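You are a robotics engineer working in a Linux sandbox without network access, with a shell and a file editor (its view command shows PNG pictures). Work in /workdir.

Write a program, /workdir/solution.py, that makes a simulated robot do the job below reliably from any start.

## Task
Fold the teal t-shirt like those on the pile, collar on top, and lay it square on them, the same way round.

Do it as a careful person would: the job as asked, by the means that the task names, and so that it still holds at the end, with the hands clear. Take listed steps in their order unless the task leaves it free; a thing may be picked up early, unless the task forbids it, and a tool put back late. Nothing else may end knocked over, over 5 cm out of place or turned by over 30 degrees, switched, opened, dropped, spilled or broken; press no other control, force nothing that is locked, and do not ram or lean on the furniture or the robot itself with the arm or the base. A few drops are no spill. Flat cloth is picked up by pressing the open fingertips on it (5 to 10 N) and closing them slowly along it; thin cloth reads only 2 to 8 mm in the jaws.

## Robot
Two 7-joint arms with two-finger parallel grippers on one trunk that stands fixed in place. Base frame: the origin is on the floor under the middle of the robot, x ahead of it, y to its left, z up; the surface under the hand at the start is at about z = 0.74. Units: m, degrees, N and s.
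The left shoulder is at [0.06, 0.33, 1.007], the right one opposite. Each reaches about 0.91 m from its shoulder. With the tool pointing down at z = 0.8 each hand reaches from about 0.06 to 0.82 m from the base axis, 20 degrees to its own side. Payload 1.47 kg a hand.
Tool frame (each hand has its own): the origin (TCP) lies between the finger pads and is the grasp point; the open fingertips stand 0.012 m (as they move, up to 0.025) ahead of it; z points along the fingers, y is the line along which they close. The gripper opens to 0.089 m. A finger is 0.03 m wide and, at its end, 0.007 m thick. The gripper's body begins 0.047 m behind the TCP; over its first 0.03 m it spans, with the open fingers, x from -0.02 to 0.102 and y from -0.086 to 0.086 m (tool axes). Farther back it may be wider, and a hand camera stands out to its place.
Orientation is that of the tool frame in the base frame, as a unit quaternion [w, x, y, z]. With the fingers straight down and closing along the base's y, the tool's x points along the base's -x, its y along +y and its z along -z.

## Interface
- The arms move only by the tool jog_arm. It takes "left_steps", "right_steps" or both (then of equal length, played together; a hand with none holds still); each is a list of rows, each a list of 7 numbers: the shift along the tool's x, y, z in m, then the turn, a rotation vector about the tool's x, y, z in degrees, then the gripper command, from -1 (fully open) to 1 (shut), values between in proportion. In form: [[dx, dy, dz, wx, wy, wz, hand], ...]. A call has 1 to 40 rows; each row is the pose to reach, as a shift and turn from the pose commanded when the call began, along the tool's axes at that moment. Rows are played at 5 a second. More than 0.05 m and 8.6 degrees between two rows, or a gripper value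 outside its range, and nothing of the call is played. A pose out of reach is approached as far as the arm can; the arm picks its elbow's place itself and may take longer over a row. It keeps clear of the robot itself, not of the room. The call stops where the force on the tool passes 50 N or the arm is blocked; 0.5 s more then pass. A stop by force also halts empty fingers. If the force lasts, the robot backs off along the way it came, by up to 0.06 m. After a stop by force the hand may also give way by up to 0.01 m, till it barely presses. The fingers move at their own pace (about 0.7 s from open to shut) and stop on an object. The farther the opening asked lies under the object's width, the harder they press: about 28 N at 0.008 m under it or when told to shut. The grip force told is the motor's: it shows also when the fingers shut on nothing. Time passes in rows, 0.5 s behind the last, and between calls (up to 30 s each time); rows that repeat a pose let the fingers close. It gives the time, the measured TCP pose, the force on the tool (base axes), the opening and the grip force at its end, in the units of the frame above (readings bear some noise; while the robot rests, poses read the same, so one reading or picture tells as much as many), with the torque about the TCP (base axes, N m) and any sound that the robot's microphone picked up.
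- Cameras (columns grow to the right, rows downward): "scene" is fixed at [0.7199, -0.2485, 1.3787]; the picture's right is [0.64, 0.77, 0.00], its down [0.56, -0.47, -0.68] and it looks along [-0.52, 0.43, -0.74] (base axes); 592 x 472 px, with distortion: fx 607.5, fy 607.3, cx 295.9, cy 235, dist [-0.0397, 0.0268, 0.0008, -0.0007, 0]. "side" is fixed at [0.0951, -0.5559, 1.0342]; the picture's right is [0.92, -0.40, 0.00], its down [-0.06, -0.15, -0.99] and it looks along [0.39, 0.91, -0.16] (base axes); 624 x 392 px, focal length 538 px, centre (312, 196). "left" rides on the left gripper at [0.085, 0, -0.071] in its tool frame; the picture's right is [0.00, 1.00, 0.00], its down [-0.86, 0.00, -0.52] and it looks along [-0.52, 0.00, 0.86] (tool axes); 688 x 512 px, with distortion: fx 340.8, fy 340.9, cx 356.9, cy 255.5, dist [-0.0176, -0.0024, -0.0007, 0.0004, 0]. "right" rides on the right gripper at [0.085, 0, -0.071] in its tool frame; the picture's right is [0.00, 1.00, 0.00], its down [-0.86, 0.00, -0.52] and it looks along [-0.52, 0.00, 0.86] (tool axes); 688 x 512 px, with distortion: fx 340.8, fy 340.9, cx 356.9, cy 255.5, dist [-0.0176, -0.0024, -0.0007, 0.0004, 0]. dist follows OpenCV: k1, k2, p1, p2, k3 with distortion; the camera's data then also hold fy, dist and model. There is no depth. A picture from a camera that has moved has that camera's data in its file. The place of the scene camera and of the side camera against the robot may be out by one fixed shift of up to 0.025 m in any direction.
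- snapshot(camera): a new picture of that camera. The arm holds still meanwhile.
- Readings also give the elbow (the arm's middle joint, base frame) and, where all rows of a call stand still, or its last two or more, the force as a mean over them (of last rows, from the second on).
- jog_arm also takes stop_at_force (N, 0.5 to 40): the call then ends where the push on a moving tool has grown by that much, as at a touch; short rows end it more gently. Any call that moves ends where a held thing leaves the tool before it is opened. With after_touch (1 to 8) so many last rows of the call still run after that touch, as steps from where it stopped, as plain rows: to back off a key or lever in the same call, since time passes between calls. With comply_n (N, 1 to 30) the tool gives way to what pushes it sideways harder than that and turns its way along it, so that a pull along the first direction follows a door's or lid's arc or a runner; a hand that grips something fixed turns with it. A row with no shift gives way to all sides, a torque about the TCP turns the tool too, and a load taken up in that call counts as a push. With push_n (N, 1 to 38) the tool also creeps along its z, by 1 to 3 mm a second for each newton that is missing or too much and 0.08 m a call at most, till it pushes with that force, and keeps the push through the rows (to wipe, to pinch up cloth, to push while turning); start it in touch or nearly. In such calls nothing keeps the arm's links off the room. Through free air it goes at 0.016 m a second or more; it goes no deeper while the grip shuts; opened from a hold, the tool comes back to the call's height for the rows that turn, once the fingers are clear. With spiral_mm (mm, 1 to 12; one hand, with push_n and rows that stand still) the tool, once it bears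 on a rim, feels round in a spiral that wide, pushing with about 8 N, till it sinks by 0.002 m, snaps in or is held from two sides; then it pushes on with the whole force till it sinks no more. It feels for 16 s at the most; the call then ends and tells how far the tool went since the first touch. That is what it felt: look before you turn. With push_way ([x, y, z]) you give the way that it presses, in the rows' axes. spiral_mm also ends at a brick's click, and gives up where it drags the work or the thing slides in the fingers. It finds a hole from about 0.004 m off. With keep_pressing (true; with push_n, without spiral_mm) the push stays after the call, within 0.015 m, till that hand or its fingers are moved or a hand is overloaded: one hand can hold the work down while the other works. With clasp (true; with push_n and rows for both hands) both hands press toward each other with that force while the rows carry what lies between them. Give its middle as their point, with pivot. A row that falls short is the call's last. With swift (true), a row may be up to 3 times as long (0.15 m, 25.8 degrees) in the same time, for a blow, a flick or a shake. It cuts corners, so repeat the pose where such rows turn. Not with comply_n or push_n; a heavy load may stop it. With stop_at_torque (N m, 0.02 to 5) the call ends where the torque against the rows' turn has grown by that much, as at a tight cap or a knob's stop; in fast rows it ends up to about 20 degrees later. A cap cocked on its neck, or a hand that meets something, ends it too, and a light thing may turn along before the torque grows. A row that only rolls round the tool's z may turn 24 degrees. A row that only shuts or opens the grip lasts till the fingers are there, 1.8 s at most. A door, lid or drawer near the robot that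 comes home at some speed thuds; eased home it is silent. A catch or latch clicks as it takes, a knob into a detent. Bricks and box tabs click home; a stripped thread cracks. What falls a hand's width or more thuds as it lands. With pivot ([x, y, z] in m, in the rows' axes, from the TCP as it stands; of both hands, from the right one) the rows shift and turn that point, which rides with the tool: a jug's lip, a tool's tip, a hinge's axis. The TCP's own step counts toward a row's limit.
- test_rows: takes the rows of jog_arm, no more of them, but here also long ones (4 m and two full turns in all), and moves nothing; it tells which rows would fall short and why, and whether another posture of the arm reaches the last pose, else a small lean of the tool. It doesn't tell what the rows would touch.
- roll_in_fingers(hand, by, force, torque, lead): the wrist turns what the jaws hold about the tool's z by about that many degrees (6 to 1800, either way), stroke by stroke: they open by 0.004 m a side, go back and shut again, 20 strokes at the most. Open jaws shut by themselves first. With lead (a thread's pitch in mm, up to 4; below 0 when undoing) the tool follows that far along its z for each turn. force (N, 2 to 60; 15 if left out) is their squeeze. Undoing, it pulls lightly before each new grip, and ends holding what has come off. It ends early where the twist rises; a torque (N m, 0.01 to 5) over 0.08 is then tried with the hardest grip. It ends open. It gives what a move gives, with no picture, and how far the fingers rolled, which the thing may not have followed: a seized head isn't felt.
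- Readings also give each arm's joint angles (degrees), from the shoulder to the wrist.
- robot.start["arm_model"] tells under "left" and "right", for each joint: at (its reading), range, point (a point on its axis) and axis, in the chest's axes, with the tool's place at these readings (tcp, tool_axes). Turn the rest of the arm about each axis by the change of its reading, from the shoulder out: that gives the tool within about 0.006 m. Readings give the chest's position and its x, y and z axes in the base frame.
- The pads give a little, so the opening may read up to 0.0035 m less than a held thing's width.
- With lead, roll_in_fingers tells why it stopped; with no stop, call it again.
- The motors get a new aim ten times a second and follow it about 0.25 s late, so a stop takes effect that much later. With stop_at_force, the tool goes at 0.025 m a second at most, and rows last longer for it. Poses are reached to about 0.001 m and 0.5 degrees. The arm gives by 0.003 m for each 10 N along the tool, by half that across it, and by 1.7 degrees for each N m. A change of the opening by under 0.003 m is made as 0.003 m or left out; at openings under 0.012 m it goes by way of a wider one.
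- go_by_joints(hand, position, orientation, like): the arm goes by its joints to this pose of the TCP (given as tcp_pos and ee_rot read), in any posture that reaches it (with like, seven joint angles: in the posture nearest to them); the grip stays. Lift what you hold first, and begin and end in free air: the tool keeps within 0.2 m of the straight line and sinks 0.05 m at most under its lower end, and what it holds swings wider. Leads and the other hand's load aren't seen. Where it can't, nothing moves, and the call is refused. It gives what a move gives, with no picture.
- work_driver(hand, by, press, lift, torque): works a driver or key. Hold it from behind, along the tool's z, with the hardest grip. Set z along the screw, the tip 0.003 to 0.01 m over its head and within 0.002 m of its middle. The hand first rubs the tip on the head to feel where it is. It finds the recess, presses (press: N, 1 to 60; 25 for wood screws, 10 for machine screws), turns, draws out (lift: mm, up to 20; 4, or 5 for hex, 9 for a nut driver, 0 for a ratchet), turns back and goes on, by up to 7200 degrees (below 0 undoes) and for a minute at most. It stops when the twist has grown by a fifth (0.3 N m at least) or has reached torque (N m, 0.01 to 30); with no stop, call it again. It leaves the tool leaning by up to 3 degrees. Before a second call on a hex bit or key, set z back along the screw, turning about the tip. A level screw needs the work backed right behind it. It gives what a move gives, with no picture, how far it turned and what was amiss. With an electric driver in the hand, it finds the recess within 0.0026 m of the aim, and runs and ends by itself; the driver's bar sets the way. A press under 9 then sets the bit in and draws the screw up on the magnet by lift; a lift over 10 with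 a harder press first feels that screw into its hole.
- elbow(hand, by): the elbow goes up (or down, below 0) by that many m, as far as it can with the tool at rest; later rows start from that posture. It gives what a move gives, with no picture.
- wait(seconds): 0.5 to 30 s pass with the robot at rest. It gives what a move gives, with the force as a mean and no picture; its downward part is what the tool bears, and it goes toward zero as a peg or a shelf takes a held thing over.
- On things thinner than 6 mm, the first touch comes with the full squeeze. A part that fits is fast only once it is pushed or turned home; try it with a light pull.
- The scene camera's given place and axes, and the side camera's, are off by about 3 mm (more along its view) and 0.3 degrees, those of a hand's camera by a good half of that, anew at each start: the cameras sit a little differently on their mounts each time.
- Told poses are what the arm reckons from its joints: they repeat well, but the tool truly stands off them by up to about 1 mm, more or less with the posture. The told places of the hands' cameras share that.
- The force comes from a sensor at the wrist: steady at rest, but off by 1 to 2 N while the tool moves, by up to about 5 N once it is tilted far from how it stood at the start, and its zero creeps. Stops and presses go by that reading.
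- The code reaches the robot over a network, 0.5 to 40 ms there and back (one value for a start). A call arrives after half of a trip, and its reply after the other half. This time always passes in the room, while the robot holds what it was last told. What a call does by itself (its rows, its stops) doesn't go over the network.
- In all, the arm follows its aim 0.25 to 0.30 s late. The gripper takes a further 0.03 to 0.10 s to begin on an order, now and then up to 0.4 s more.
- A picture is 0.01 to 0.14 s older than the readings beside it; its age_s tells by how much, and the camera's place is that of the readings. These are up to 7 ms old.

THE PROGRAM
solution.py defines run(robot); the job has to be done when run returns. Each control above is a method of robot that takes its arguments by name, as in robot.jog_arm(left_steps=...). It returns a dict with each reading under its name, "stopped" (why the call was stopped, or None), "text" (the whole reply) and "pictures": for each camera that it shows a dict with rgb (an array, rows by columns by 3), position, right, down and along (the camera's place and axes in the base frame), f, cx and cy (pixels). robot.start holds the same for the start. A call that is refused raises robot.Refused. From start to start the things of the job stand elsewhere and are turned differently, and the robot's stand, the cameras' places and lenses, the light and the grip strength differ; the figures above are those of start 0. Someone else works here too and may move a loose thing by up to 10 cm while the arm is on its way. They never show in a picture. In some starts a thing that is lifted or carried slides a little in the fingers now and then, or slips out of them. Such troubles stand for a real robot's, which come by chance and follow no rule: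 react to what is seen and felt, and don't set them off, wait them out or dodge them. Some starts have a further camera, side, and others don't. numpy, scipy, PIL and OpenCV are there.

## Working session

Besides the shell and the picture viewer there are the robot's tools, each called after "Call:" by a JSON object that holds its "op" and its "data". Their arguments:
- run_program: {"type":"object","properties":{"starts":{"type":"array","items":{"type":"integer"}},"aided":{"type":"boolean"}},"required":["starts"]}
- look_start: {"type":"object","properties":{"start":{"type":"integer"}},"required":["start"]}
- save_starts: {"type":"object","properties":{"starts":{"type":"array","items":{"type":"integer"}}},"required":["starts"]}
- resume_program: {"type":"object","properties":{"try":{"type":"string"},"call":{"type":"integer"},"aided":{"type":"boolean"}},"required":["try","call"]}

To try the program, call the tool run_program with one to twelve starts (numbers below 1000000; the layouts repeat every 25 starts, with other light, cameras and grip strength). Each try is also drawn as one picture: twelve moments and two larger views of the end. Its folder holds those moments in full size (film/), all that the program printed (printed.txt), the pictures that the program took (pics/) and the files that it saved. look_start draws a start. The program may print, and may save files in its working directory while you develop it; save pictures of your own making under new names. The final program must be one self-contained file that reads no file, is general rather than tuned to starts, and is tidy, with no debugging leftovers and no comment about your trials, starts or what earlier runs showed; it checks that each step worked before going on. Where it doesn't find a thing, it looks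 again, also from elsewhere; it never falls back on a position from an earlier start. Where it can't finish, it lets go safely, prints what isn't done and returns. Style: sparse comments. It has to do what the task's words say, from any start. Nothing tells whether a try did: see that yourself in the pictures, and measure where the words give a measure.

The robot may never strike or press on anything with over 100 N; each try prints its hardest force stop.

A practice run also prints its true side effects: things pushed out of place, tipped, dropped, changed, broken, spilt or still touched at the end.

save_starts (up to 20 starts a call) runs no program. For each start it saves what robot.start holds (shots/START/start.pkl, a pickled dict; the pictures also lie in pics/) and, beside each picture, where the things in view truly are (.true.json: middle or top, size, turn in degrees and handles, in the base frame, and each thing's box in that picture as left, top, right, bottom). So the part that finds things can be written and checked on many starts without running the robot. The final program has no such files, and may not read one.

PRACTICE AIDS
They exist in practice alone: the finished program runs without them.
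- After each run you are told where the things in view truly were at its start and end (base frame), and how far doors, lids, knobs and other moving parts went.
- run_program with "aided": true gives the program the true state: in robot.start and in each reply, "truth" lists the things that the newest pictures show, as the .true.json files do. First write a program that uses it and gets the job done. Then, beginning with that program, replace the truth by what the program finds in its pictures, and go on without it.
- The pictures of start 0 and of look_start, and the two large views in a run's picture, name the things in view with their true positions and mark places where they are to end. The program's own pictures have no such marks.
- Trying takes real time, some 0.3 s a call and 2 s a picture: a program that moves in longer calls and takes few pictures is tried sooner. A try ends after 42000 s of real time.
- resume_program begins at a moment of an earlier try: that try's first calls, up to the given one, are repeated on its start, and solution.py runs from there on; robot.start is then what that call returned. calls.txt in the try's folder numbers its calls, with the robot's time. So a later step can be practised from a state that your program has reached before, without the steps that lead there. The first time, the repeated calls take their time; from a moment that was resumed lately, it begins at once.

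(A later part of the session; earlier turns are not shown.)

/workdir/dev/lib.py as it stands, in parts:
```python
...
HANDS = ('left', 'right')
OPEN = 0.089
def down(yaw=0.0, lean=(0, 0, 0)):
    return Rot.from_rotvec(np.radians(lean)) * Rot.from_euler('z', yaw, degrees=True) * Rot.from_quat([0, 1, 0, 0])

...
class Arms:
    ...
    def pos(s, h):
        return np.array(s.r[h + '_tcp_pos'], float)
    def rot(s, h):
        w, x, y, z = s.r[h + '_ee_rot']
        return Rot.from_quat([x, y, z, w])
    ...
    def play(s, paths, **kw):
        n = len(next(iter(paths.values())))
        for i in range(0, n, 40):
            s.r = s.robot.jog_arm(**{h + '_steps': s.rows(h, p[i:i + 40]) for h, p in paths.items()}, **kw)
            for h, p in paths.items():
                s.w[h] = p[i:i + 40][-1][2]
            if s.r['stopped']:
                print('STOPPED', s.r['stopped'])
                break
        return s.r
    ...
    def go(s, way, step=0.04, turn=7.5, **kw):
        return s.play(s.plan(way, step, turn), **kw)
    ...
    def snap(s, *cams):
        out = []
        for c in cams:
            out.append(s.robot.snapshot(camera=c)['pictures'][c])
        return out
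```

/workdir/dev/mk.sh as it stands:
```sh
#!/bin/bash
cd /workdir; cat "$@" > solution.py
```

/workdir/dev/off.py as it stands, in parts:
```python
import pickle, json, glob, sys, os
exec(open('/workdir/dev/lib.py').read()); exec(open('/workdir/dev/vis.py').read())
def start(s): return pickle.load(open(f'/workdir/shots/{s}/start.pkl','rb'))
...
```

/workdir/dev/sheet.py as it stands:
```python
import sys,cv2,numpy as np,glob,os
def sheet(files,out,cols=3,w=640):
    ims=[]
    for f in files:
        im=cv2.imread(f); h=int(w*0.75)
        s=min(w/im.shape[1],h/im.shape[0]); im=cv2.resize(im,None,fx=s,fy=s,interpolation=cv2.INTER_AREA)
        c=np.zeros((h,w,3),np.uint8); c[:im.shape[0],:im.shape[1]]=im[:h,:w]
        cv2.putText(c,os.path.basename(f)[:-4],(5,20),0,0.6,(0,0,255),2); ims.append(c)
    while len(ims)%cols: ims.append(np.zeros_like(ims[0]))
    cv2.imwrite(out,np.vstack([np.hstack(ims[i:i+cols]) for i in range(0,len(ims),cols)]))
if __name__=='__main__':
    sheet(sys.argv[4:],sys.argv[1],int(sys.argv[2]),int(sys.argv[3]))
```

View /workdir/my/s.png

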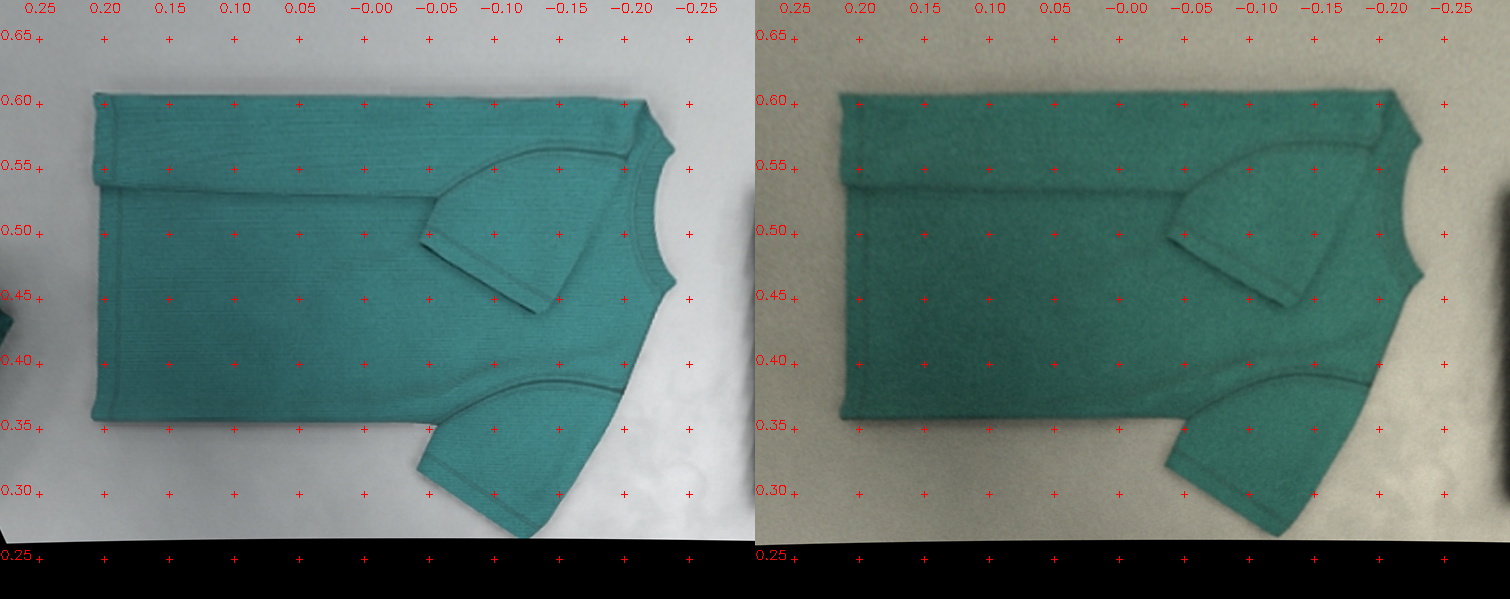

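```bash
cd /workdir; cat > dev/e3.py <<'EOF'

def Rz(d): return Rot.from_euler('z', d, degrees=True)
def pinch(a, hands, w0, n=4, force=7):
    paths = {h: [(a.pos(h), a.rot(h), w) for w in [w0] * 3 + list(np.linspace(w0, 0, n + 1)[1:]) + [0]] for h in hands}
    a.play(paths, push_n=force)
def run(robot):
    a = Arms(robot)
    T = [t for t in robot.start['truth'] if t['name'] == 'teal t-shirt'][0]
    PL = max([t for t in robot.start['truth'] if 'folded' in t['name']], key=lambda t: t['centre'][2])
    var = {0.502: 0, 0.431: 1, 0.462: 2, 0.491: 3}[T['centre'][0]]
    t0 = time.time()
    log = open('log.txt', 'w')
    def say(s):
        r = a.r
        print(s, 't=%.1f [%.0f]' % (r['clock'], time.time() - t0), *['| %s %s F%s o%.4f g%.0f %s' % (h[0], np.round(a.pos(h), 4), np.round(r[h + '_force'], 1), r[h + '_opening'], r[h + '_finger_force'], np.round(r[h + '_joint angles']).astype(int)) for h in HANDS], file=log, flush=True)
    c = np.array(T['own_corners']); hem = (c[0] + c[1]) / 2; u = np.array(T['neck']) - hem; u[2] = 0; u /= np.linalg.norm(u)
    v = np.array([-u[1], u[0], 0]); yaw = np.degrees(np.arctan2(u[1], u[0]))
    P = lambda uu, vv, z: np.array([*(hem + uu * u + vv * v)[:2], z])
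    W = 0.05
    VV = (0.094, 0.094, 0.088, 0.088)[var]
    pl, pr = P(0.02, -VV, 0.771), P(0.40, -VV, 0.771)
    a.go({'left': [((0.35, 0.15, 1.0), down(90), W), ((0.30, 0.05, 0.90), down(180 + yaw)), (pl + (0, 0, 0.05),)],
          'right': [((0.55, -0.2, 1.0), down(0), W), (pr + (0, 0, 0.1), down(yaw)), (pr + (0, 0, 0.05),)]}, step=0.045, turn=8.4)
    a.go({'left': [(pl,)], 'right': [(pr,)]}, step=0.02)
    pinch(a, HANDS, W)
    say('pinched')
    half = 0.19
    def line(cx, cy, z, ang, tilt=0, w=None):
        d = Rz(ang).apply([1, 0, 0]); c = np.array([cx, cy, z]); t = Rot.from_rotvec(np.radians(tilt) * d)
        return {'left': (c - half * d, t * down(180 + ang), w), 'right': (c + half * d, t * down(ang), w)}
    def run_line(L, **k):
        L = [line(*l) for l in L]
        a.go({h: [l[h] for l in L] for h in HANDS}, **k)
    c = (pl + pr) / 2
    run_line([(c[0], c[1] + 0.01, 0.85, yaw), (c[0] - 0.02, c[1] + 0.04, 0.96, yaw), (0.45, -0.03, 1.05, -15), (0.45, -0.02, 1.12, -30), (0.47, -0.01, 1.13, -45), (0.50, 0, 1.13, -60), (0.54, 0, 1.13, -75, 5), (0.60, 0, 1.13, -90, 10), (0.65, 0, 1.12, -90, 15)], step=0.035)
    say('hanging')
    a.snap('side')
    run_line([(0.65, 0, 1.10, -90, 15), (0.50, 0, 0.93, -90, 20), (0.33, 0, 0.772, -90, 30)], step=0.025)
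    say('down')
    run_line([(0.33, 0, 0.772, -90, 30, 0.025), (0.31, 0, 0.80, -90, 30), (0.33, 0, 0.88, -90, 10), (0.40, 0, 1.05, -90, 0, W)], step=0.04)
    a.snap('left', 'right')
    x2 = 0.323 + VV - 0.003 + VV
    run_line([(x2, 0, 0.82, -90)], step=0.045)
    run_line([(x2, 0, 0.771, -90)], step=0.02)
    pinch(a, HANDS, W)
    say('pinched2')
    H, B = ((0.185, 0.15), (0.17, 0.17), (0.18, 0.15), (0.17, 0.16))[var]
    run_line([(x2 - 0.01, 0, 0.81, -90), (x2 - 0.04, 0, 0.87, -90), (x2 - 0.09, 0, 0.745 + H - 0.01, -90), (x2 - B, 0, 0.745 + H, -90), (x2 - B, 0, 0.745 + H, -90)], step=0.02)
    a.snap('side')
    run_line([(x2 - B + 0.01, 0, 0.745 + H - 0.02, -90), (x2 - 0.06, 0, 0.835, -90, -15)], step=0.02)
    a.snap('side')
    run_line([(x2 - 0.003, 0, 0.772, -90, -30)], step=0.02)
    say('down2')
    run_line([(x2 - 0.003, 0, 0.772, -90, -30, 0.025), (x2 + 0.02, 0, 0.80, -90, -30), (x2, 0, 0.88, -90, -10), (0.42, 0, 1.05, -90, 0, W)], step=0.04)
    a.snap('left', 'right', 'side')
    # mid-line
    xm, ym = x2 - VV + 0.003, 0.21 - 0.213
    W3 = (0.06, 0.08, 0.06, 0.08)[var]
    a.go({'left': [((xm, 0.1, 0.95), down(45), W3), ((xm, ym, 0.83), down(0))], 'right': [((0.35, -0.3, 1.0),), ((0.35, -0.35, 0.95),)]}, step=0.045, turn=8.4)
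    a.go({'left': [((xm, ym, 0.774 if W3 < 0.07 else 0.769),)]}, step=0.02)
    pinch(a, ['left'], W3, force=8)
    say('pinched3')
    a.snap('left', 'right', 'side')
    a.go({'left': [((xm, ym, 0.88),)]}, step=0.02)
    a.snap('right', 'side')
    a.go({'left': [((xm, ym, 1.04),)]}, step=0.02)
    a.snap('right', 'side')
    py = PL['yaw'] + 90; pu = Rz(py).apply([1, 0, 0]); pv = Rz(py).apply([0, 1, 0]); pc = np.array([*PL['centre'][:2], 0.782])
    def at(uu, z, tilt, w=None):
        return (pc + uu * pu + (0, 0, z), Rot.from_rotvec(-np.radians(tilt) * pv) * down(90 + py), w)
    a.go({'left': [at(0.11, 0.26, 10)]}, step=0.03)
    say('over')
    a.snap('right', 'side')
    a.go({'left': [at(0.115, 0.225, 10), at(0.0, 0.13, 25)]}, step=0.02)
    a.snap('side')
    a.go({'left': [at(-0.105, 0.035, 40)]}, step=0.02)
    say('laid')
    a.snap('side')
    a.go({'left': [at(-0.105, 0.035, 40, 0.035), at(-0.135, 0.065, 40), at(-0.10, 0.15, 10), at(0, 0.25, 0, OPEN)]}, step=0.03)
    a.snap('side', 'left', 'scene')
    a.go({'left': [(pc + (0, 0, 0.3), down(py + 30))]}, step=0.045)
    a.snap('left')
    say('end')
EOF
dev/mk.sh dev/lib.py dev/e3.py
```

```text
(no output)
```

Call:
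{"op": "run_program", "data": {"starts": [0,4,3,15], "aided": true}}

```text
start 0: the program ran to its end; ended at 83 s after 46 calls; force stops 0; side effects: none; picture: runs/005_start0/film.png
truly, at the start (base frame, m): teal t-shirt middle [0.502, 0.006, 0.742], its own corners (two of the hem, then the upper outer ends) [[0.274, 0.177, 0.742], [0.267, -0.156, 0.742], [0.611, -0.249, 0.743], [0.622, 0.255, 0.743]], the middle of its top edge [0.705, 0.001, 0.742], 100% lying open; folded teal t-shirt middle [0.401, 0.39, 0.771], turned -115.0 degrees; folded teal t-shirt middle [0.4, 0.399, 0.75], turned -117.0 degrees; steriliser tin middle [0.413, -0.405, 0.765], turned -90.0 degrees
truly, at the end (base frame, m): teal t-shirt middle [0.399, 0.385, 0.8], its own corners (two of the hem, then the upper outer ends) [[0.458, 0.386, 0.783], [0.438, 0.321, 0.788], [0.432, 0.397, 0.805], [0.491, 0.341, 0.783]], the middle of its top edge [0.474, 0.307, 0.783], 26% lying open; steriliser tin middle [0.413, -0.405, 0.765], turned -90.0 degrees; folded teal t-shirt middle [0.401, 0.39, 0.771], turned -115.0 degrees; folded teal t-shirt middle [0.4, 0.399, 0.75], turned -117.0 degrees

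start 4: the program ran to its end; ended at 76 s after 46 calls; force stops 0; side effects: none; picture: runs/005_start4/film.png
truly, at the start (base frame, m): teal t-shirt middle [0.431, 0.027, 0.742], its own corners (two of the hem, then the upper outer ends) [[0.199, 0.193, 0.742], [0.2, -0.14, 0.742], [0.547, -0.225, 0.743], [0.545, 0.279, 0.743]], the middle of its top edge [0.634, 0.027, 0.742], 100% lying open; steriliser tin middle [0.413, -0.405, 0.765], turned -90.0 degrees; folded teal t-shirt middle [0.538, 0.421, 0.771], turned -85.0 degrees; folded teal t-shirt middle [0.539, 0.427, 0.75], turned -88.0 degrees
truly, at the end (base frame, m): teal t-shirt middle [0.514, 0.388, 0.8], its own corners (two of the hem, then the upper outer ends) [[0.549, 0.357, 0.784], [0.541, 0.321, 0.752], [0.559, 0.404, 0.799], [0.598, 0.377, 0.784]], the middle of its top edge [0.6, 0.351, 0.785], 25% lying open; steriliser tin middle [0.413, -0.405, 0.765], turned -90.0 degrees; folded teal t-shirt middle [0.538, 0.421, 0.771], turned -85.0 degrees; folded teal t-shirt middle [0.539, 0.427, 0.75], turned -88.0 degrees

start 3: the program ran to its end; ended at 82 s after 46 calls; force stops 0; side effects: none; picture: runs/005_start3/film.png
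truly, at the start (base frame, m): teal t-shirt middle [0.462, -0.003, 0.742], its own corners (two of the hem, then the upper outer ends) [[0.225, 0.155, 0.742], [0.237, -0.178, 0.742], [0.586, -0.251, 0.743], [0.565, 0.252, 0.743]], the middle of its top edge [0.665, 0.005, 0.742], 100% lying open; steriliser tin middle [0.413, -0.405, 0.765], turned -90.0 degrees; folded teal t-shirt middle [0.417, 0.463, 0.771], turned -108.0 degrees; folded teal t-shirt middle [0.415, 0.468, 0.75], turned -111.0 degrees
truly, at the end (base frame, m): teal t-shirt middle [0.42, 0.466, 0.801], its own corners (two of the hem, then the upper outer ends) [[0.486, 0.482, 0.783], [0.488, 0.435, 0.797], [0.458, 0.455, 0.805], [0.493, 0.422, 0.786]], the middle of its top edge [0.505, 0.424, 0.783], 25% lying open; steriliser tin middle [0.413, -0.405, 0.765], turned -90.0 degrees; folded teal t-shirt middle [0.417, 0.463, 0.771], turned -108.0 degrees; folded teal t-shirt middle [0.415, 0.468, 0.75], turned -111.0 degrees

start 15: the program ran to its end; ended at 76 s after 47 calls; force stops 0; side effects: none; picture: runs/005_start15/film.png
truly, at the start (base frame, m): teal t-shirt middle [0.491, -0.002, 0.742], its own corners (two of the hem, then the upper outer ends) [[0.247, 0.145, 0.742], [0.274, -0.186, 0.742], [0.626, -0.244, 0.742], [0.585, 0.259, 0.743]], the middle of its top edge [0.693, 0.015, 0.742], 100% lying open; folded teal t-shirt middle [0.511, 0.43, 0.771], turned -87.0 degrees; folded teal t-shirt middle [0.51, 0.434, 0.75], turned -89.0 degrees; steriliser tin middle [0.413, -0.405, 0.765], turned -90.0 degrees
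truly, at the end (base frame, m): teal t-shirt middle [0.491, 0.431, 0.799], its own corners (two of the hem, then the upper outer ends) [[0.594, 0.452, 0.788], [0.578, 0.424, 0.792], [0.531, 0.503, 0.792], [0.519, 0.39, 0.798]], the middle of its top edge [0.597, 0.415, 0.783], 23% lying open; steriliser tin middle [0.413, -0.405, 0.765], turned -90.0 degrees; folded teal t-shirt middle [0.511, 0.43, 0.771], turned -87.0 degrees; folded teal t-shirt middle [0.51, 0.434, 0.75], turned -89.0 degrees
```

```bash
cd /workdir; ls runs; ls runs/*5_start0; cat runs/*5_start0/log.txt; ls runs/*5_start0/pics/*.png | xargs -n1 basename | tr '\n' ' '
```

```text
003_start0
004_start0
004_start4
005_start0
005_start15
005_start3
005_start4
calls.txt
film
film.png
log.txt
pics
printed.txt
solution.py
pinched t=15.1 [76] | l [ 0.2904 -0.0848  0.7672] F[0.2 1.3 8.3] o0.0067 g14 [ 29  24  31 127 -22  34  76] | r [ 0.6699 -0.0914  0.7671] F[0.  0.6 6.1] o0.0048 g7 [  35   51  -20   77   19   54 -167]
hanging t=21.7 [138] | l [0.6513 0.1868 1.117 ] F[-0.1 -0.8 -0.3] o0.0064 g12 [ 18  15  -4  77  -3  73 -75] | r [ 0.6522 -0.1897  1.1145] F[-0.1  0.2 -0.5] o0.0045 g6 [ 46  19 -40  77  10  74 -82]
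down t=26.6 [186] | l [0.3305 0.1886 0.7717] F[-0.3 -0.5  0.5] o0.0059 g11 [ -24   -9   50  163 -122    8   58] | r [ 0.3284 -0.1907  0.7732] F[0.  0.6 0.5] o0.0045 g6 [  37   -8  -12  166 -115   15   46]
pinched2 t=40.4 [260] | l [0.5088 0.1889 0.7673] F[ 0.  -0.7  5.9] o0.0045 g7 [-125  -63  115   94 -118  -66   63] | r [ 0.5098 -0.1896  0.7673] F[-0.2 -0.2  6.3] o0.0039 g28 [ 57  26 -39 128  28  35 -93]
down2 t=49.0 [328] | l [0.4999 0.1893 0.7772] F[-0.1 -0.2  0.1] o0.0045 g7 [-163  -77  170   37 -165  -95  100] | r [ 0.5046 -0.191   0.7719] F[-0.2  0.   0.7] o0.0036 g28 [ 46  46 -40  95  32  82 -97]
pinched3 t=64.0 [434] | l [ 0.4174 -0.004   0.7684] F[ 0.3 -1.4  7.8] o0.0076 g6 [-115  -52  141   85 -142  -56   16] | r [ 0.3483 -0.3499  0.9501] F[-0.3  0.   0.8] o0.0496 g0 [ 61 -17 -59 128 -11  92 -80]
over t=71.3 [493] | l [0.5017 0.342  1.0428] F[ 0.2 -0.5 -0.9] o0.0045 g28 [-138  -26  112   86 -148  -78   37] | r [ 0.3484 -0.3499  0.95  ] F[ 0.4 -0.5  0.9] o0.0496 g0 [ 61 -17 -59 128 -11  92 -80]
laid t=76.2 [541] | l [0.3061 0.4343 0.8167] F[ 0.7 -0.7  0.1] o0.0045 g28 [-143   34   78  154 -161  -20  -20] | r [ 0.3484 -0.3499  0.95  ] F[-0.1 -0.1  1.1] o0.0496 g0 [ 61 -17 -59 128 -11  92 -80]
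end t=83.0 [565] | l [0.4009 0.39   1.0822] F[ 0.   0.  -0.1] o0.0885 g0 [-120  -24   86   95 -156  -87  -32] | r [ 0.3485 -0.3499  0.95  ] F[-0.2 -0.6  1.1] o0.0496 g0 [ 61 -17 -59 128 -11  92 -80]
000_left.png 000_right.png 000_scene.png 000_side.png 008_side.png 012_left.png 013_right.png 019_side.png 022_side.png 025_left.png 026_right.png 027_side.png 033_left.png 034_right.png 035_side.png 037_right.png 038_side.png 040_right.png 041_side.png 044_right.png 045_side.png 047_side.png 049_side.png 052_side.png 053_left.png 054_scene.png 056_left.png 
```

```bash
cd /workdir/runs/005_start0/pics; python3 /workdir/dev/sheet.py /workdir/my/s.png 4 450 013_right.png 019_side.png 022_side.png 026_right.png 027_side.png 033_left.png 035_side.png 038_side.png 040_right.png 041_side.png 045_side.png 047_side.png 049_side.png 052_side.png 054_scene.png 056_left.png
```

```text
(no output)
```

View /workdir/my/s.png

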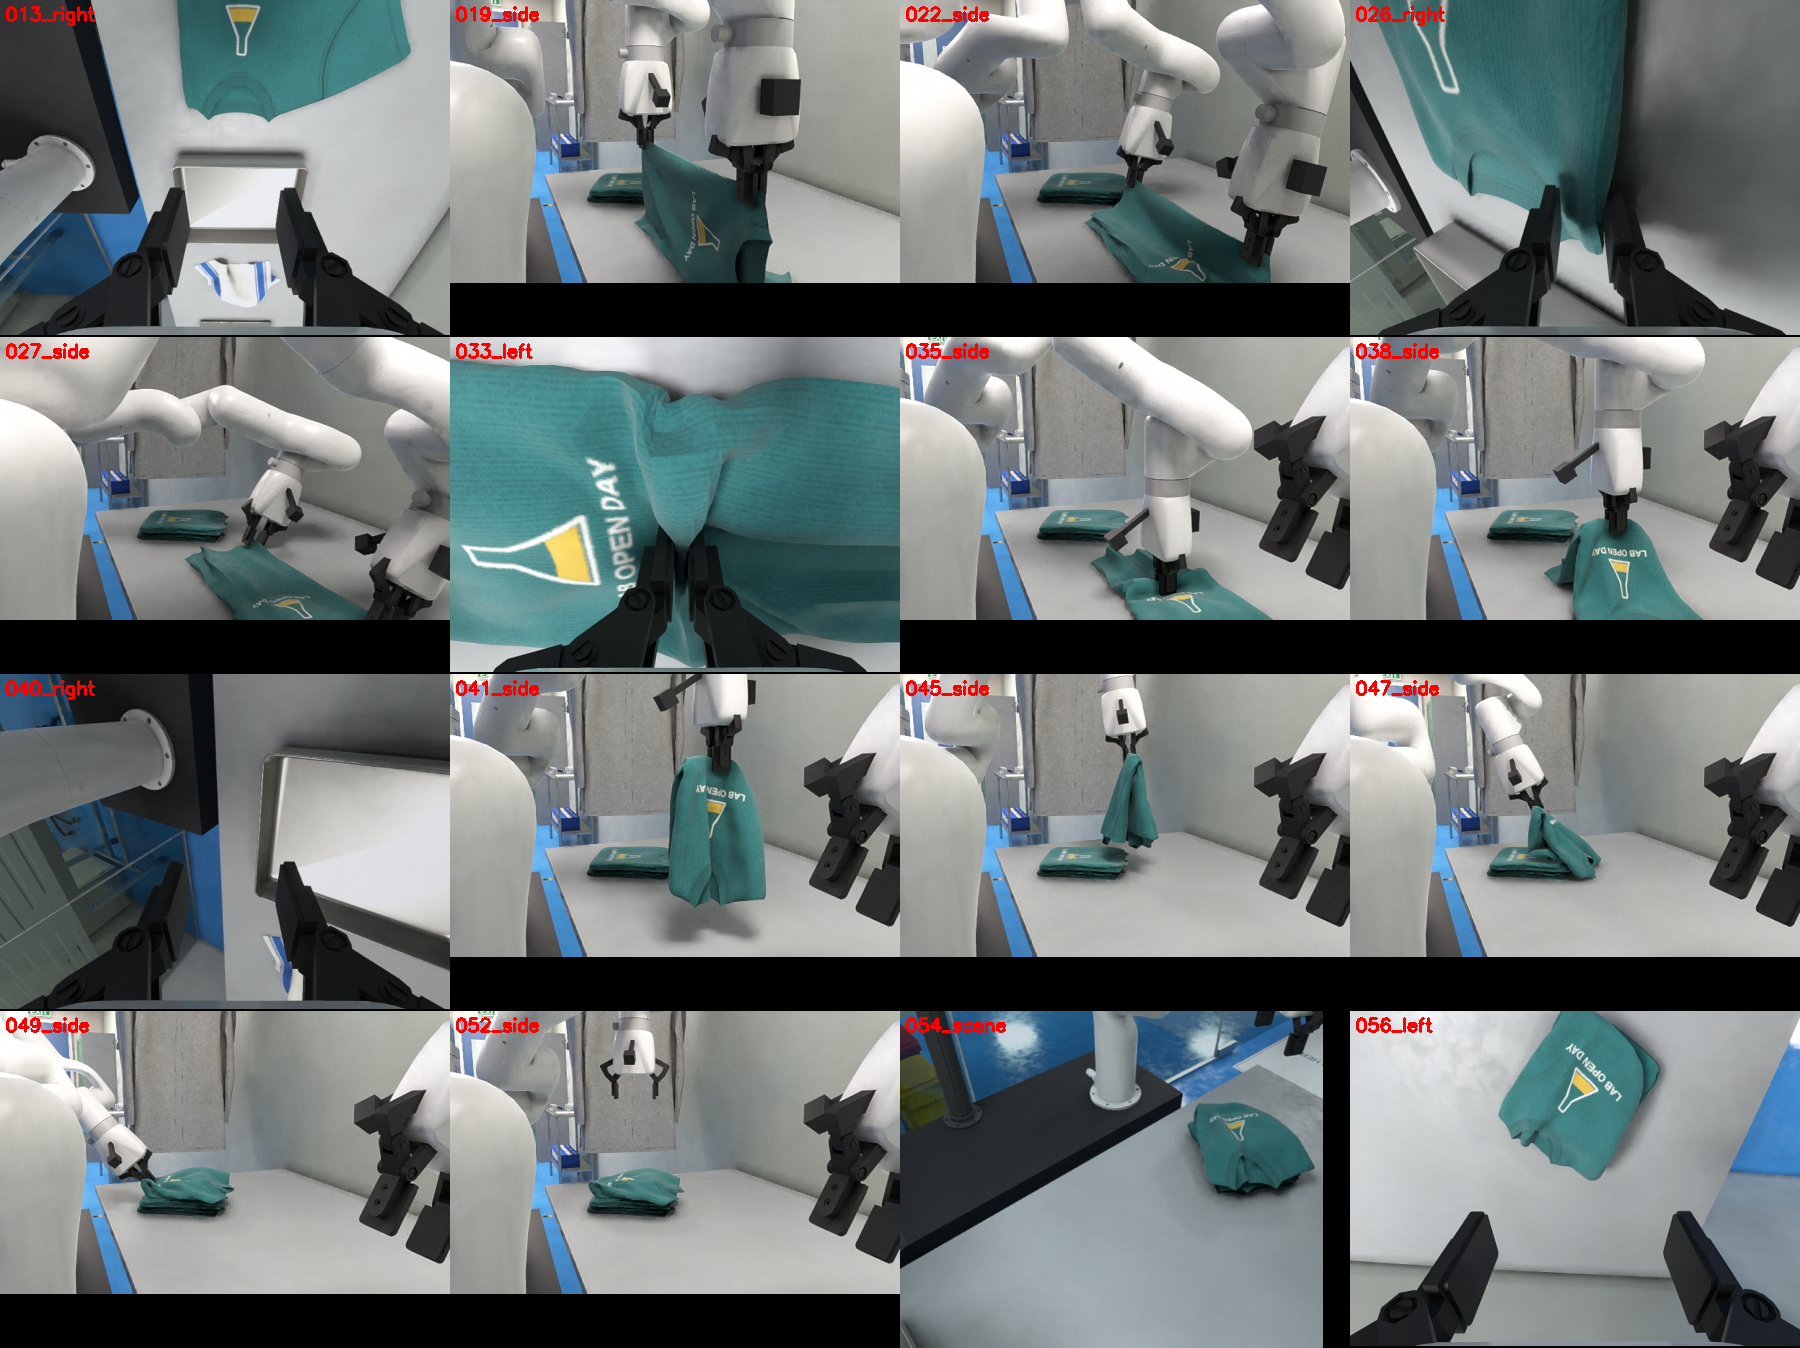

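```bash
cd /workdir/runs; F=""; for s in 4 3 15; do d=005_start$s/pics; S=($(ls $d/*_side.png)); L=($(ls $d/*_left.png)); F="$F ${S[4]} ${S[7]} ${S[11]} ${L[-1]}"; done; python3 /workdir/dev/sheet.py /workdir/my/s.png 4 450 $F; cut -c1-250 005_start15/log.txt | grep -E "down|pinched3|over"
```

```text
down t=28.4 [201] | l [0.3296 0.1901 0.7717] F[ 0.  -0.4  0.7] o0.0044 g5 [  11   -7   14  165 -118   12   51] | r [ 0.3294 -0.1901  0.7716] F[-0.4  0.3 -0.5] o0.0039 g21 [  50   -8  -26  166 -116   16   47]
down2 t=45.6 [302] | l [0.4933 0.1901 0.773 ] F[-0.2  0.   0.3] o0.0039 g21 [ 41  41 -32  99  26  79 -92] | r [ 0.4926 -0.1909  0.7717] F[0.3 0.4 0.4] o0.0039 g21 [ 52  47 -46  98  35  83 -99]
pinched3 t=56.7 [356] | l [ 0.412  -0.0059  0.7702] F[ 0.7 -0.3  8.3] o0.0083 g21 [  69   24  -26  125   18   34 -150] | r [ 0.3494 -0.3497  0.9513] F[-0.2  0.3 -0.3] o0.0499 g0 [ 59 -59 -49 148 -41  82 -55]
over t=65.1 [442] | l [0.6201 0.4363 1.045 ] F[ 0.  -0.3 -0.9] o0.0081 g20 [  39   16  -58   95   17   67 -109] | r [ 0.3494 -0.3496  0.9513] F[ 0.   0.1 -0.2] o0.0499 g0 [ 59 -59 -49 148 -41  82 -55]
```

View /workdir/my/s.png

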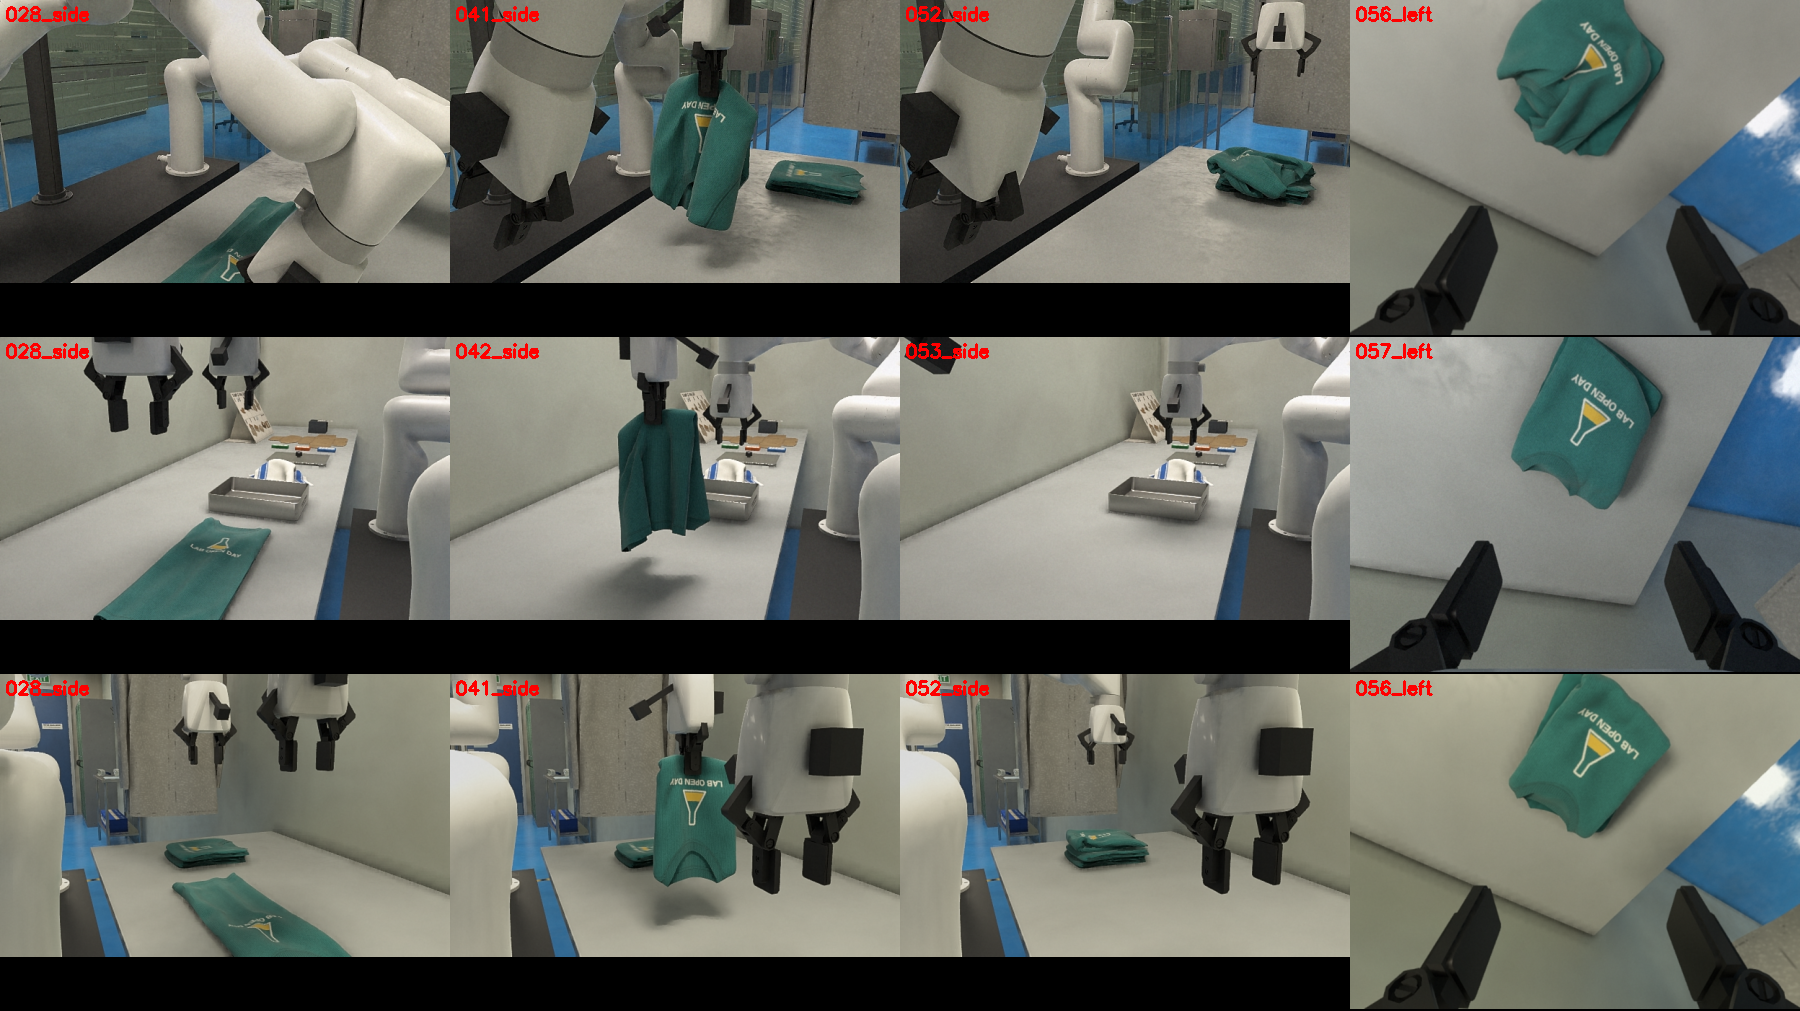

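```bash
cd /workdir/runs; F=""; for s in 4 3 15; do d=005_start$s/pics; L=($(ls $d/*_left.png)); R=($(ls $d/*_right.png)); F="$F ${L[1]} ${L[2]} ${L[3]} ${L[4]}"; done; python3 /workdir/dev/sheet.py /workdir/my/s.png 4 450 $F
```

```text
(no output)
```

View /workdir/my/s.png

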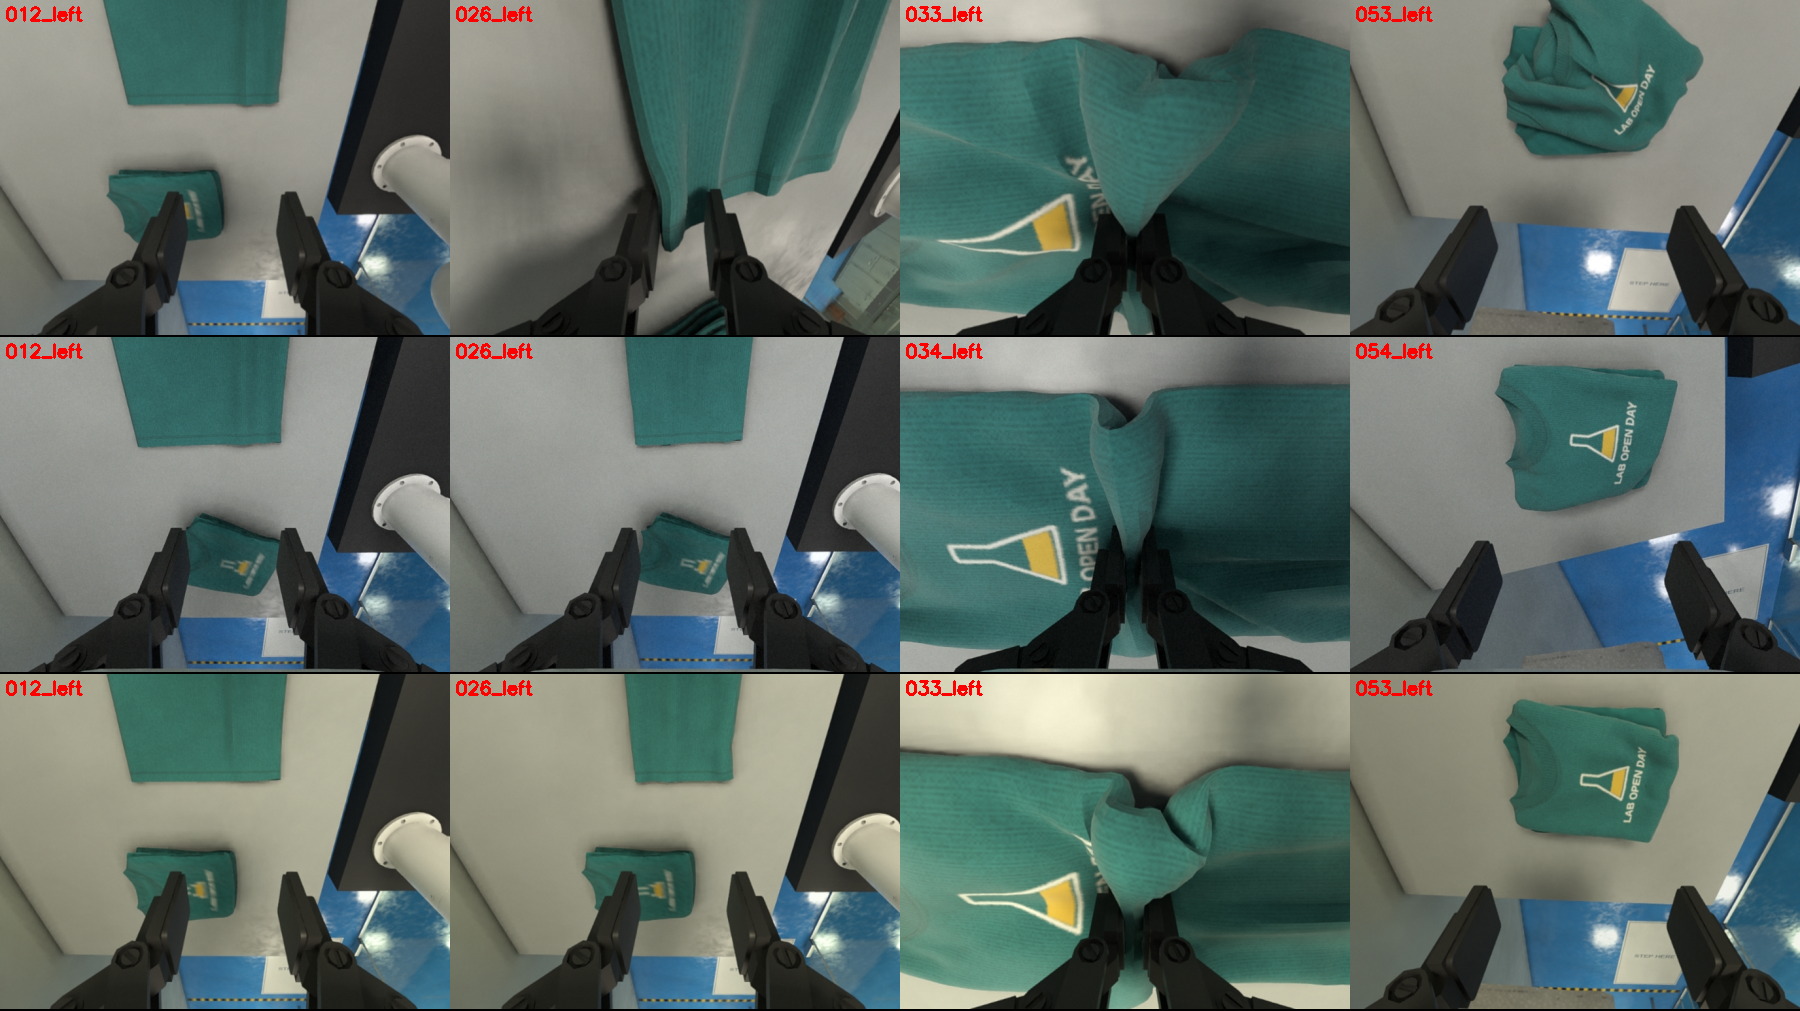

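```bash
cd /workdir; cat > dev/common.py <<'EOF'

def Rz(d): return Rot.from_euler('z', d, degrees=True)
def vec(ang): return Rz(ang).apply([1., 0, 0])
UP = np.array([0, 0, 1.])
TABLE = 0.74
def reach(w):
    return float(np.interp(w, [0, 0.02, 0.05, 0.07, 0.089], [0.025, 0.025, 0.0228, 0.0185, 0.012]))
def tip(p, yaw, lean=(0, 0, 0), w=0.0):
    """pose with the fingertips' middle at p; lean = horizontal vector (deg) toward which the wrist moves"""
    r = Rot.from_rotvec(np.radians(np.cross(UP, lean))) * down(yaw)
    return (np.array(p, float) - reach(w) * r.apply([0, 0, 1]), r, w)
def pinch(a, hands, n=4, force=7):
    paths = {h: [(a.pos(h), a.rot(h), w) for w in [a.w[h]] * 3 + list(np.linspace(a.w[h], 0, n + 1)[1:]) + [0]] for h in hands}
    kw = {}
    a.play(paths, push_n=force, **kw)
class Log:
    def __init__(s, a): s.a, s.t0, s.f = a, time.time(), open('log.txt', 'w')
    def __call__(s, tag):
        a = s.a; r = a.r
        print(tag, 't=%.1f [%.0f]' % (r['clock'], time.time() - s.t0), *['| %s %s F%s o%.4f g%.0f %s' % (h[0], np.round(a.pos(h), 4), np.round(r[h + '_force'], 1), r[h + '_opening'], r[h + '_finger_force'], np.round(r[h + '_joint angles']).astype(int)) for h in HANDS], file=s.f, flush=True)
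        extra = [l for l in r['text'].split('\n') if not l.startswith(('clock', 'left_', 'right_', 'chest', 'left joints', 'right joints'))]
        if extra: print('     ', extra, file=s.f, flush=True)
    def pic(s, tag, *cams):
        for c in cams:
            r = s.a.robot.snapshot(camera=c); p = r['pictures'][c]
            cv2.imwrite(f'{tag}_{c}.png', p['rgb'][:, :, ::-1])
            import json
            json.dump({k: np.asarray(v).tolist() for k, v in p.items() if k != 'rgb'}, open(f'{tag}_{c}.json', 'w'))
        for t in r.get('truth', []):
            if t['name'] == 'teal t-shirt': print('   truth', tag, {k: t[k] for k in ('centre', 'top_z', 'own_corners', 'neck')}, file=s.f, flush=True)
EOF
python3 - <<'EOF'
import re
s=open('/workdir/dev/lib.py').read()
s=s.replace("""            if s.r['stopped']:
                print('STOPPED', s.r['stopped'])
                break""","""            extra = [l for l in s.r['text'].split('\\n') if not l.startswith(('clock', 'left_', 'right_', 'chest', 'left joints', 'right joints'))]
            if extra and 'push_n' not in kw: print('%.1f' % s.r['clock'], ' '.join(extra)[:230])
            if s.r['stopped']:
                break""")
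open('/workdir/dev/lib.py','w').write(s)
EOF
cat > dev/e4.py <<'EOF'

IDS = {(0.502,0.006):0,(0.495,-0.017):1,(0.443,0.012):2,(0.462,-0.003):3,(0.431,0.027):4,(0.498,0.025):7,(0.49,0.007):8,(0.486,0.007):10,(0.491,-0.002):15,(0.494,0.012):16,(0.501,-0.014):17,(0.468,-0.003):20}
VAR = {0: dict(VV=0.095, W3=0.04), 1: dict(VV=0.095, W3=0.06), 2: dict(VV=0.095, W3=0.085, B=0.11),
       3: dict(VV=0.088, W3=0.04), 4: dict(VV=0.088, W3=0.06, B=0.11), 7: dict(VV=0.088, W3=0.085),
       8: dict(VV=0.095, VH=0.078, W3=0.05), 10: dict(VV=0.095, VH=0.078, W3=0.075, B=0.11),
       15: dict(VV=0.095, two=1, W3=0.06), 16: dict(VV=0.088, two=1, W3=0.06), 17: dict(VV=0.095, two=1, W3=0.08, B=0.11), 20: dict(VV=0.095, VH=0.078, two=1, W3=0.07)}
def run(robot):
    a = Arms(robot); log = Log(a)
    T = [t for t in robot.start['truth'] if t['name'] == 'teal t-shirt'][0]
    PL = max([t for t in robot.start['truth'] if 'folded' in t['name']], key=lambda t: t['centre'][2])
    V = VAR[IDS[tuple(T['centre'][:2])]]
    c = np.array(T['own_corners']); hem = (c[0] + c[1]) / 2; u = np.array(T['neck']) - hem; u[2] = 0; u /= np.linalg.norm(u)
    v = np.array([-u[1], u[0], 0])
    P = lambda uu, vv, z: np.array([*(hem + uu * u + vv * v)[:2], z])
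    W = 0.05
    VV = V['VV']; VH = V.get('VH', VV)
    pl, pr = P(0.02, -VH, 0.747), P(0.40, -VV, 0.747)
    yaw = np.degrees(np.arctan2(*(pr - pl)[1::-1]))
    a.go({'left': [((0.35, 0.15, 1.0), down(90), W), ((0.30, 0.05, 0.90), down(180 + yaw)), tip(pl + 0.05 * UP, 180 + yaw, w=W)],
          'right': [((0.55, -0.2, 1.0), down(0), W), tip(pr + 0.1 * UP, yaw, w=W), tip(pr + 0.05 * UP, yaw, w=W)]}, step=0.045, turn=8.4)
    a.go({'left': [tip(pl, 180 + yaw, w=W)], 'right': [tip(pr, yaw, w=W)]}, step=0.02)
    pinch(a, HANDS)
    log('pinched')
    half = 0.19
    def line(cx, cy, z, ang, tilt=0, w=0):
        d = vec(ang); c = np.array([cx, cy, TABLE + z]); n = vec(ang + 90)
        return {'left': tip(c - half * d, 180 + ang, tilt * n, w), 'right': tip(c + half * d, ang, tilt * n, w)}
    def run_line(L, **k):
        L = [line(*l) for l in L]
        a.go({h: [l[h] for l in L] for h in HANDS}, **k)
    c = (pl + pr) / 2
    sk = np.degrees((VV - VH) / 0.38)
    A = -90 - sk
    run_line([(c[0], c[1] + 0.01, 0.09, yaw), (c[0] - 0.02, c[1] + 0.04, 0.2, yaw), (0.45, -0.03, 0.29, -15), (0.45, -0.02, 0.35, -30), (0.47, -0.01, 0.36, -45), (0.50, 0, 0.36, -60), (0.55, 0, 0.36, -75, -10), (0.62, 0, 0.36, A, -20), (0.71, 0, 0.35, A, -30)], step=0.035)
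    log('hanging')
    x1 = 0.39
    run_line([(0.71, 0, 0.335, A, -30), (0.56, 0, 0.16, A, -25), (x1 + 0.02, 0, 0.02, A, -15), (x1, 0, 0.008, A, -15)], step=0.025)
    log('down')
    run_line([(x1, 0, 0.01, A, -15, 0.025), (x1 - 0.035, 0, 0.025, A, -10, 0.025), (x1 - 0.02, 0, 0.1, A, 0, W), (0.46, 0, 0.3, -90, 0, W)], step=0.04)
    log.pic('a', 'left', 'right')
    vm = (VV + VH) / 2
    x2 = x1 - 0.02 + 2 * vm - 0.003
    A = -90 + sk
    run_line([(x2, 0, 0.06, A, 0, W)], step=0.045)
    run_line([(x2, 0, 0.009, A, 0, W)], step=0.02)
    pinch(a, HANDS)
    log('pinched2')
    H, B = 0.15, V.get('B', 0.135)
    run_line([(x2 - 0.01, 0, 0.035, A), (x2 - 0.045, 0, 0.09, A), (x2 - 0.09, 0, H - 0.012, A), (x2 - B, 0, H, A), (x2 - B, 0, H, A)], step=0.02)
    log.pic('b', 'side')
    e = x2 + 0.015 + (0.135 - B)
    run_line([(x2 - B + 0.015, 0, H - 0.018, A), (x2 - 0.04, 0, 0.06, A, 10), (e - 0.015, 0, 0.018, A, 15), (e, 0, 0.008, A, 15)], step=0.02)
    log('down2')
    run_line([(e, 0, 0.01, A, 15, 0.025), (e + 0.035, 0, 0.025, A, 10, 0.025), (e + 0.02, 0, 0.1, A, 0, W), (0.48, 0, 0.3, -90, 0, W)], step=0.04)
    log.pic('c', 'left', 'right', 'side')
    xm, ym = e + 0.02 - vm + 0.002, 0.21 - 0.213
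    W3 = V['W3']
    X, Y = np.array([1., 0, 0]), np.array([0, 1., 0])
    if V.get('two'):
        L = 20; s = 0.052
        def pair(y, z, w, tilt=0, sl=s):
            return {'left': tip((xm + sl, y, TABLE + z), 180, L * X + tilt * Y, w), 'right': tip((xm - s, y, TABLE + z), 0, -L * X + tilt * Y, w)}
        def run_pair(Ls, **k):
            Ls = [pair(*l) for l in Ls]
            a.go({h: [l[h] for l in Ls] for h in HANDS}, **k)
        a.go({'left': [tip((xm + s, 0.12, 0.93), 150, 10 * X, W3)], 'right': [tip((xm - s, -0.12, 0.93), -30, -10 * X, W3)]}, step=0.045, turn=8.4)
        run_pair([(ym, 0.08, W3)], step=0.04, turn=8.4)
        run_pair([(ym, 0.018, W3)], step=0.02)
        log('low3')
        pinch(a, HANDS)
        log('pinched3')
        log.pic('d', 'left', 'side')
        run_pair([(ym, 0.12, 0), (ym - 0.06, 0.22, 0), (ym - 0.11, 0.22, 0)], step=0.025)
        log.pic('e', 'side')
        run_pair([(ym - 0.11, 0.19, 0), (ym + 0.09, 0.025, 0), (ym + 0.11, 0.014, 0)], step=0.02)
        log('down3')
        yf = ym + 0.11
        a.go({'left': [tip((xm + s, yf, TABLE + 0.014), 180, L * X, 0.03), tip((xm, yf, TABLE + 0.010), 180, L * X, 0.03)]}, step=0.015)
        a.go({'left': [(None, None, 0.0)] * 3})
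        log('regrip')
        log.pic('f', 'left', 'side')
        a.go({'right': [(None, None, 0.03), (a.pos('right') + (-0.05, 0, 0.05),), ((0.33, -0.2, 0.95), down(0))]}, step=0.04)
        a.go({'left': [tip((xm, yf - 0.08, 0.87), 180, L * X), tip((xm, yf - 0.16, 1.0), 180, L * X)]}, step=0.02)
        Y0, lean0 = 270, L
    else:
        a.go({'left': [((xm, 0.1, 0.95), down(45), W3), tip((xm, ym, 0.81), 0, w=W3)], 'right': [((0.35, -0.3, 1.0),), ((0.35, -0.35, 1.1),)]}, step=0.045, turn=8.4)
        a.go({'left': [tip((xm, ym, 0.752), 0, w=W3)]}, step=0.02)
        pinch(a, ['left'], force=8)
        log('pinched3')
        log.pic('d', 'left', 'side')
        a.go({'left': [tip((xm, ym, 1.0), 0)]}, step=0.02)
        Y0, lean0 = 90, 0
    log.pic('g', 'side')
    log('hang')
    py = PL['yaw'] + 90; pu = vec(py); pv = vec(py + 90); pc = np.array([*PL['centre'][:2], 0.782])
    def at(uu, z, tilt, w=0):
        return tip(pc + uu * pu + z * UP, Y0 + py, -tilt * pu + lean0 * pv, w)
    a.go({'left': [tip((xm + 0.05, 0.15, 1.03), Y0 - 45, lean0 * vec(45)), at(0.15, 0.24, 20)]}, step=0.03)
    log('over')
    a.go({'left': [at(0.15, 0.19, 20), at(0.10, 0.175, 20), at(0.0, 0.10, 15)]}, step=0.02)
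    log.pic('h', 'side')
    end = -0.115 + W3 / 2 - 0.003
    a.go({'left': [at(end + 0.02, 0.025, 10), at(end, 0.012, 10)]}, step=0.02)
    log('laid')
    a.go({'left': [at(end, 0.014, 10, 0.035), at(end - 0.05, 0.025, 5, 0.035), at(end - 0.04, 0.08, 0, 0.05), at(-0.05, 0.2, 0, OPEN)]}, step=0.025)
    a.go({'left': [(pc + 0.2 * UP + 0.03 * pv * (1 if Y0 == 90 else -1), down(Y0 + py))]}, step=0.045)
    log.pic('i', 'side', 'left')
    log('end')
EOF
dev/mk.sh dev/lib.py dev/common.py dev/e4.py
```

```text
(no output)
```

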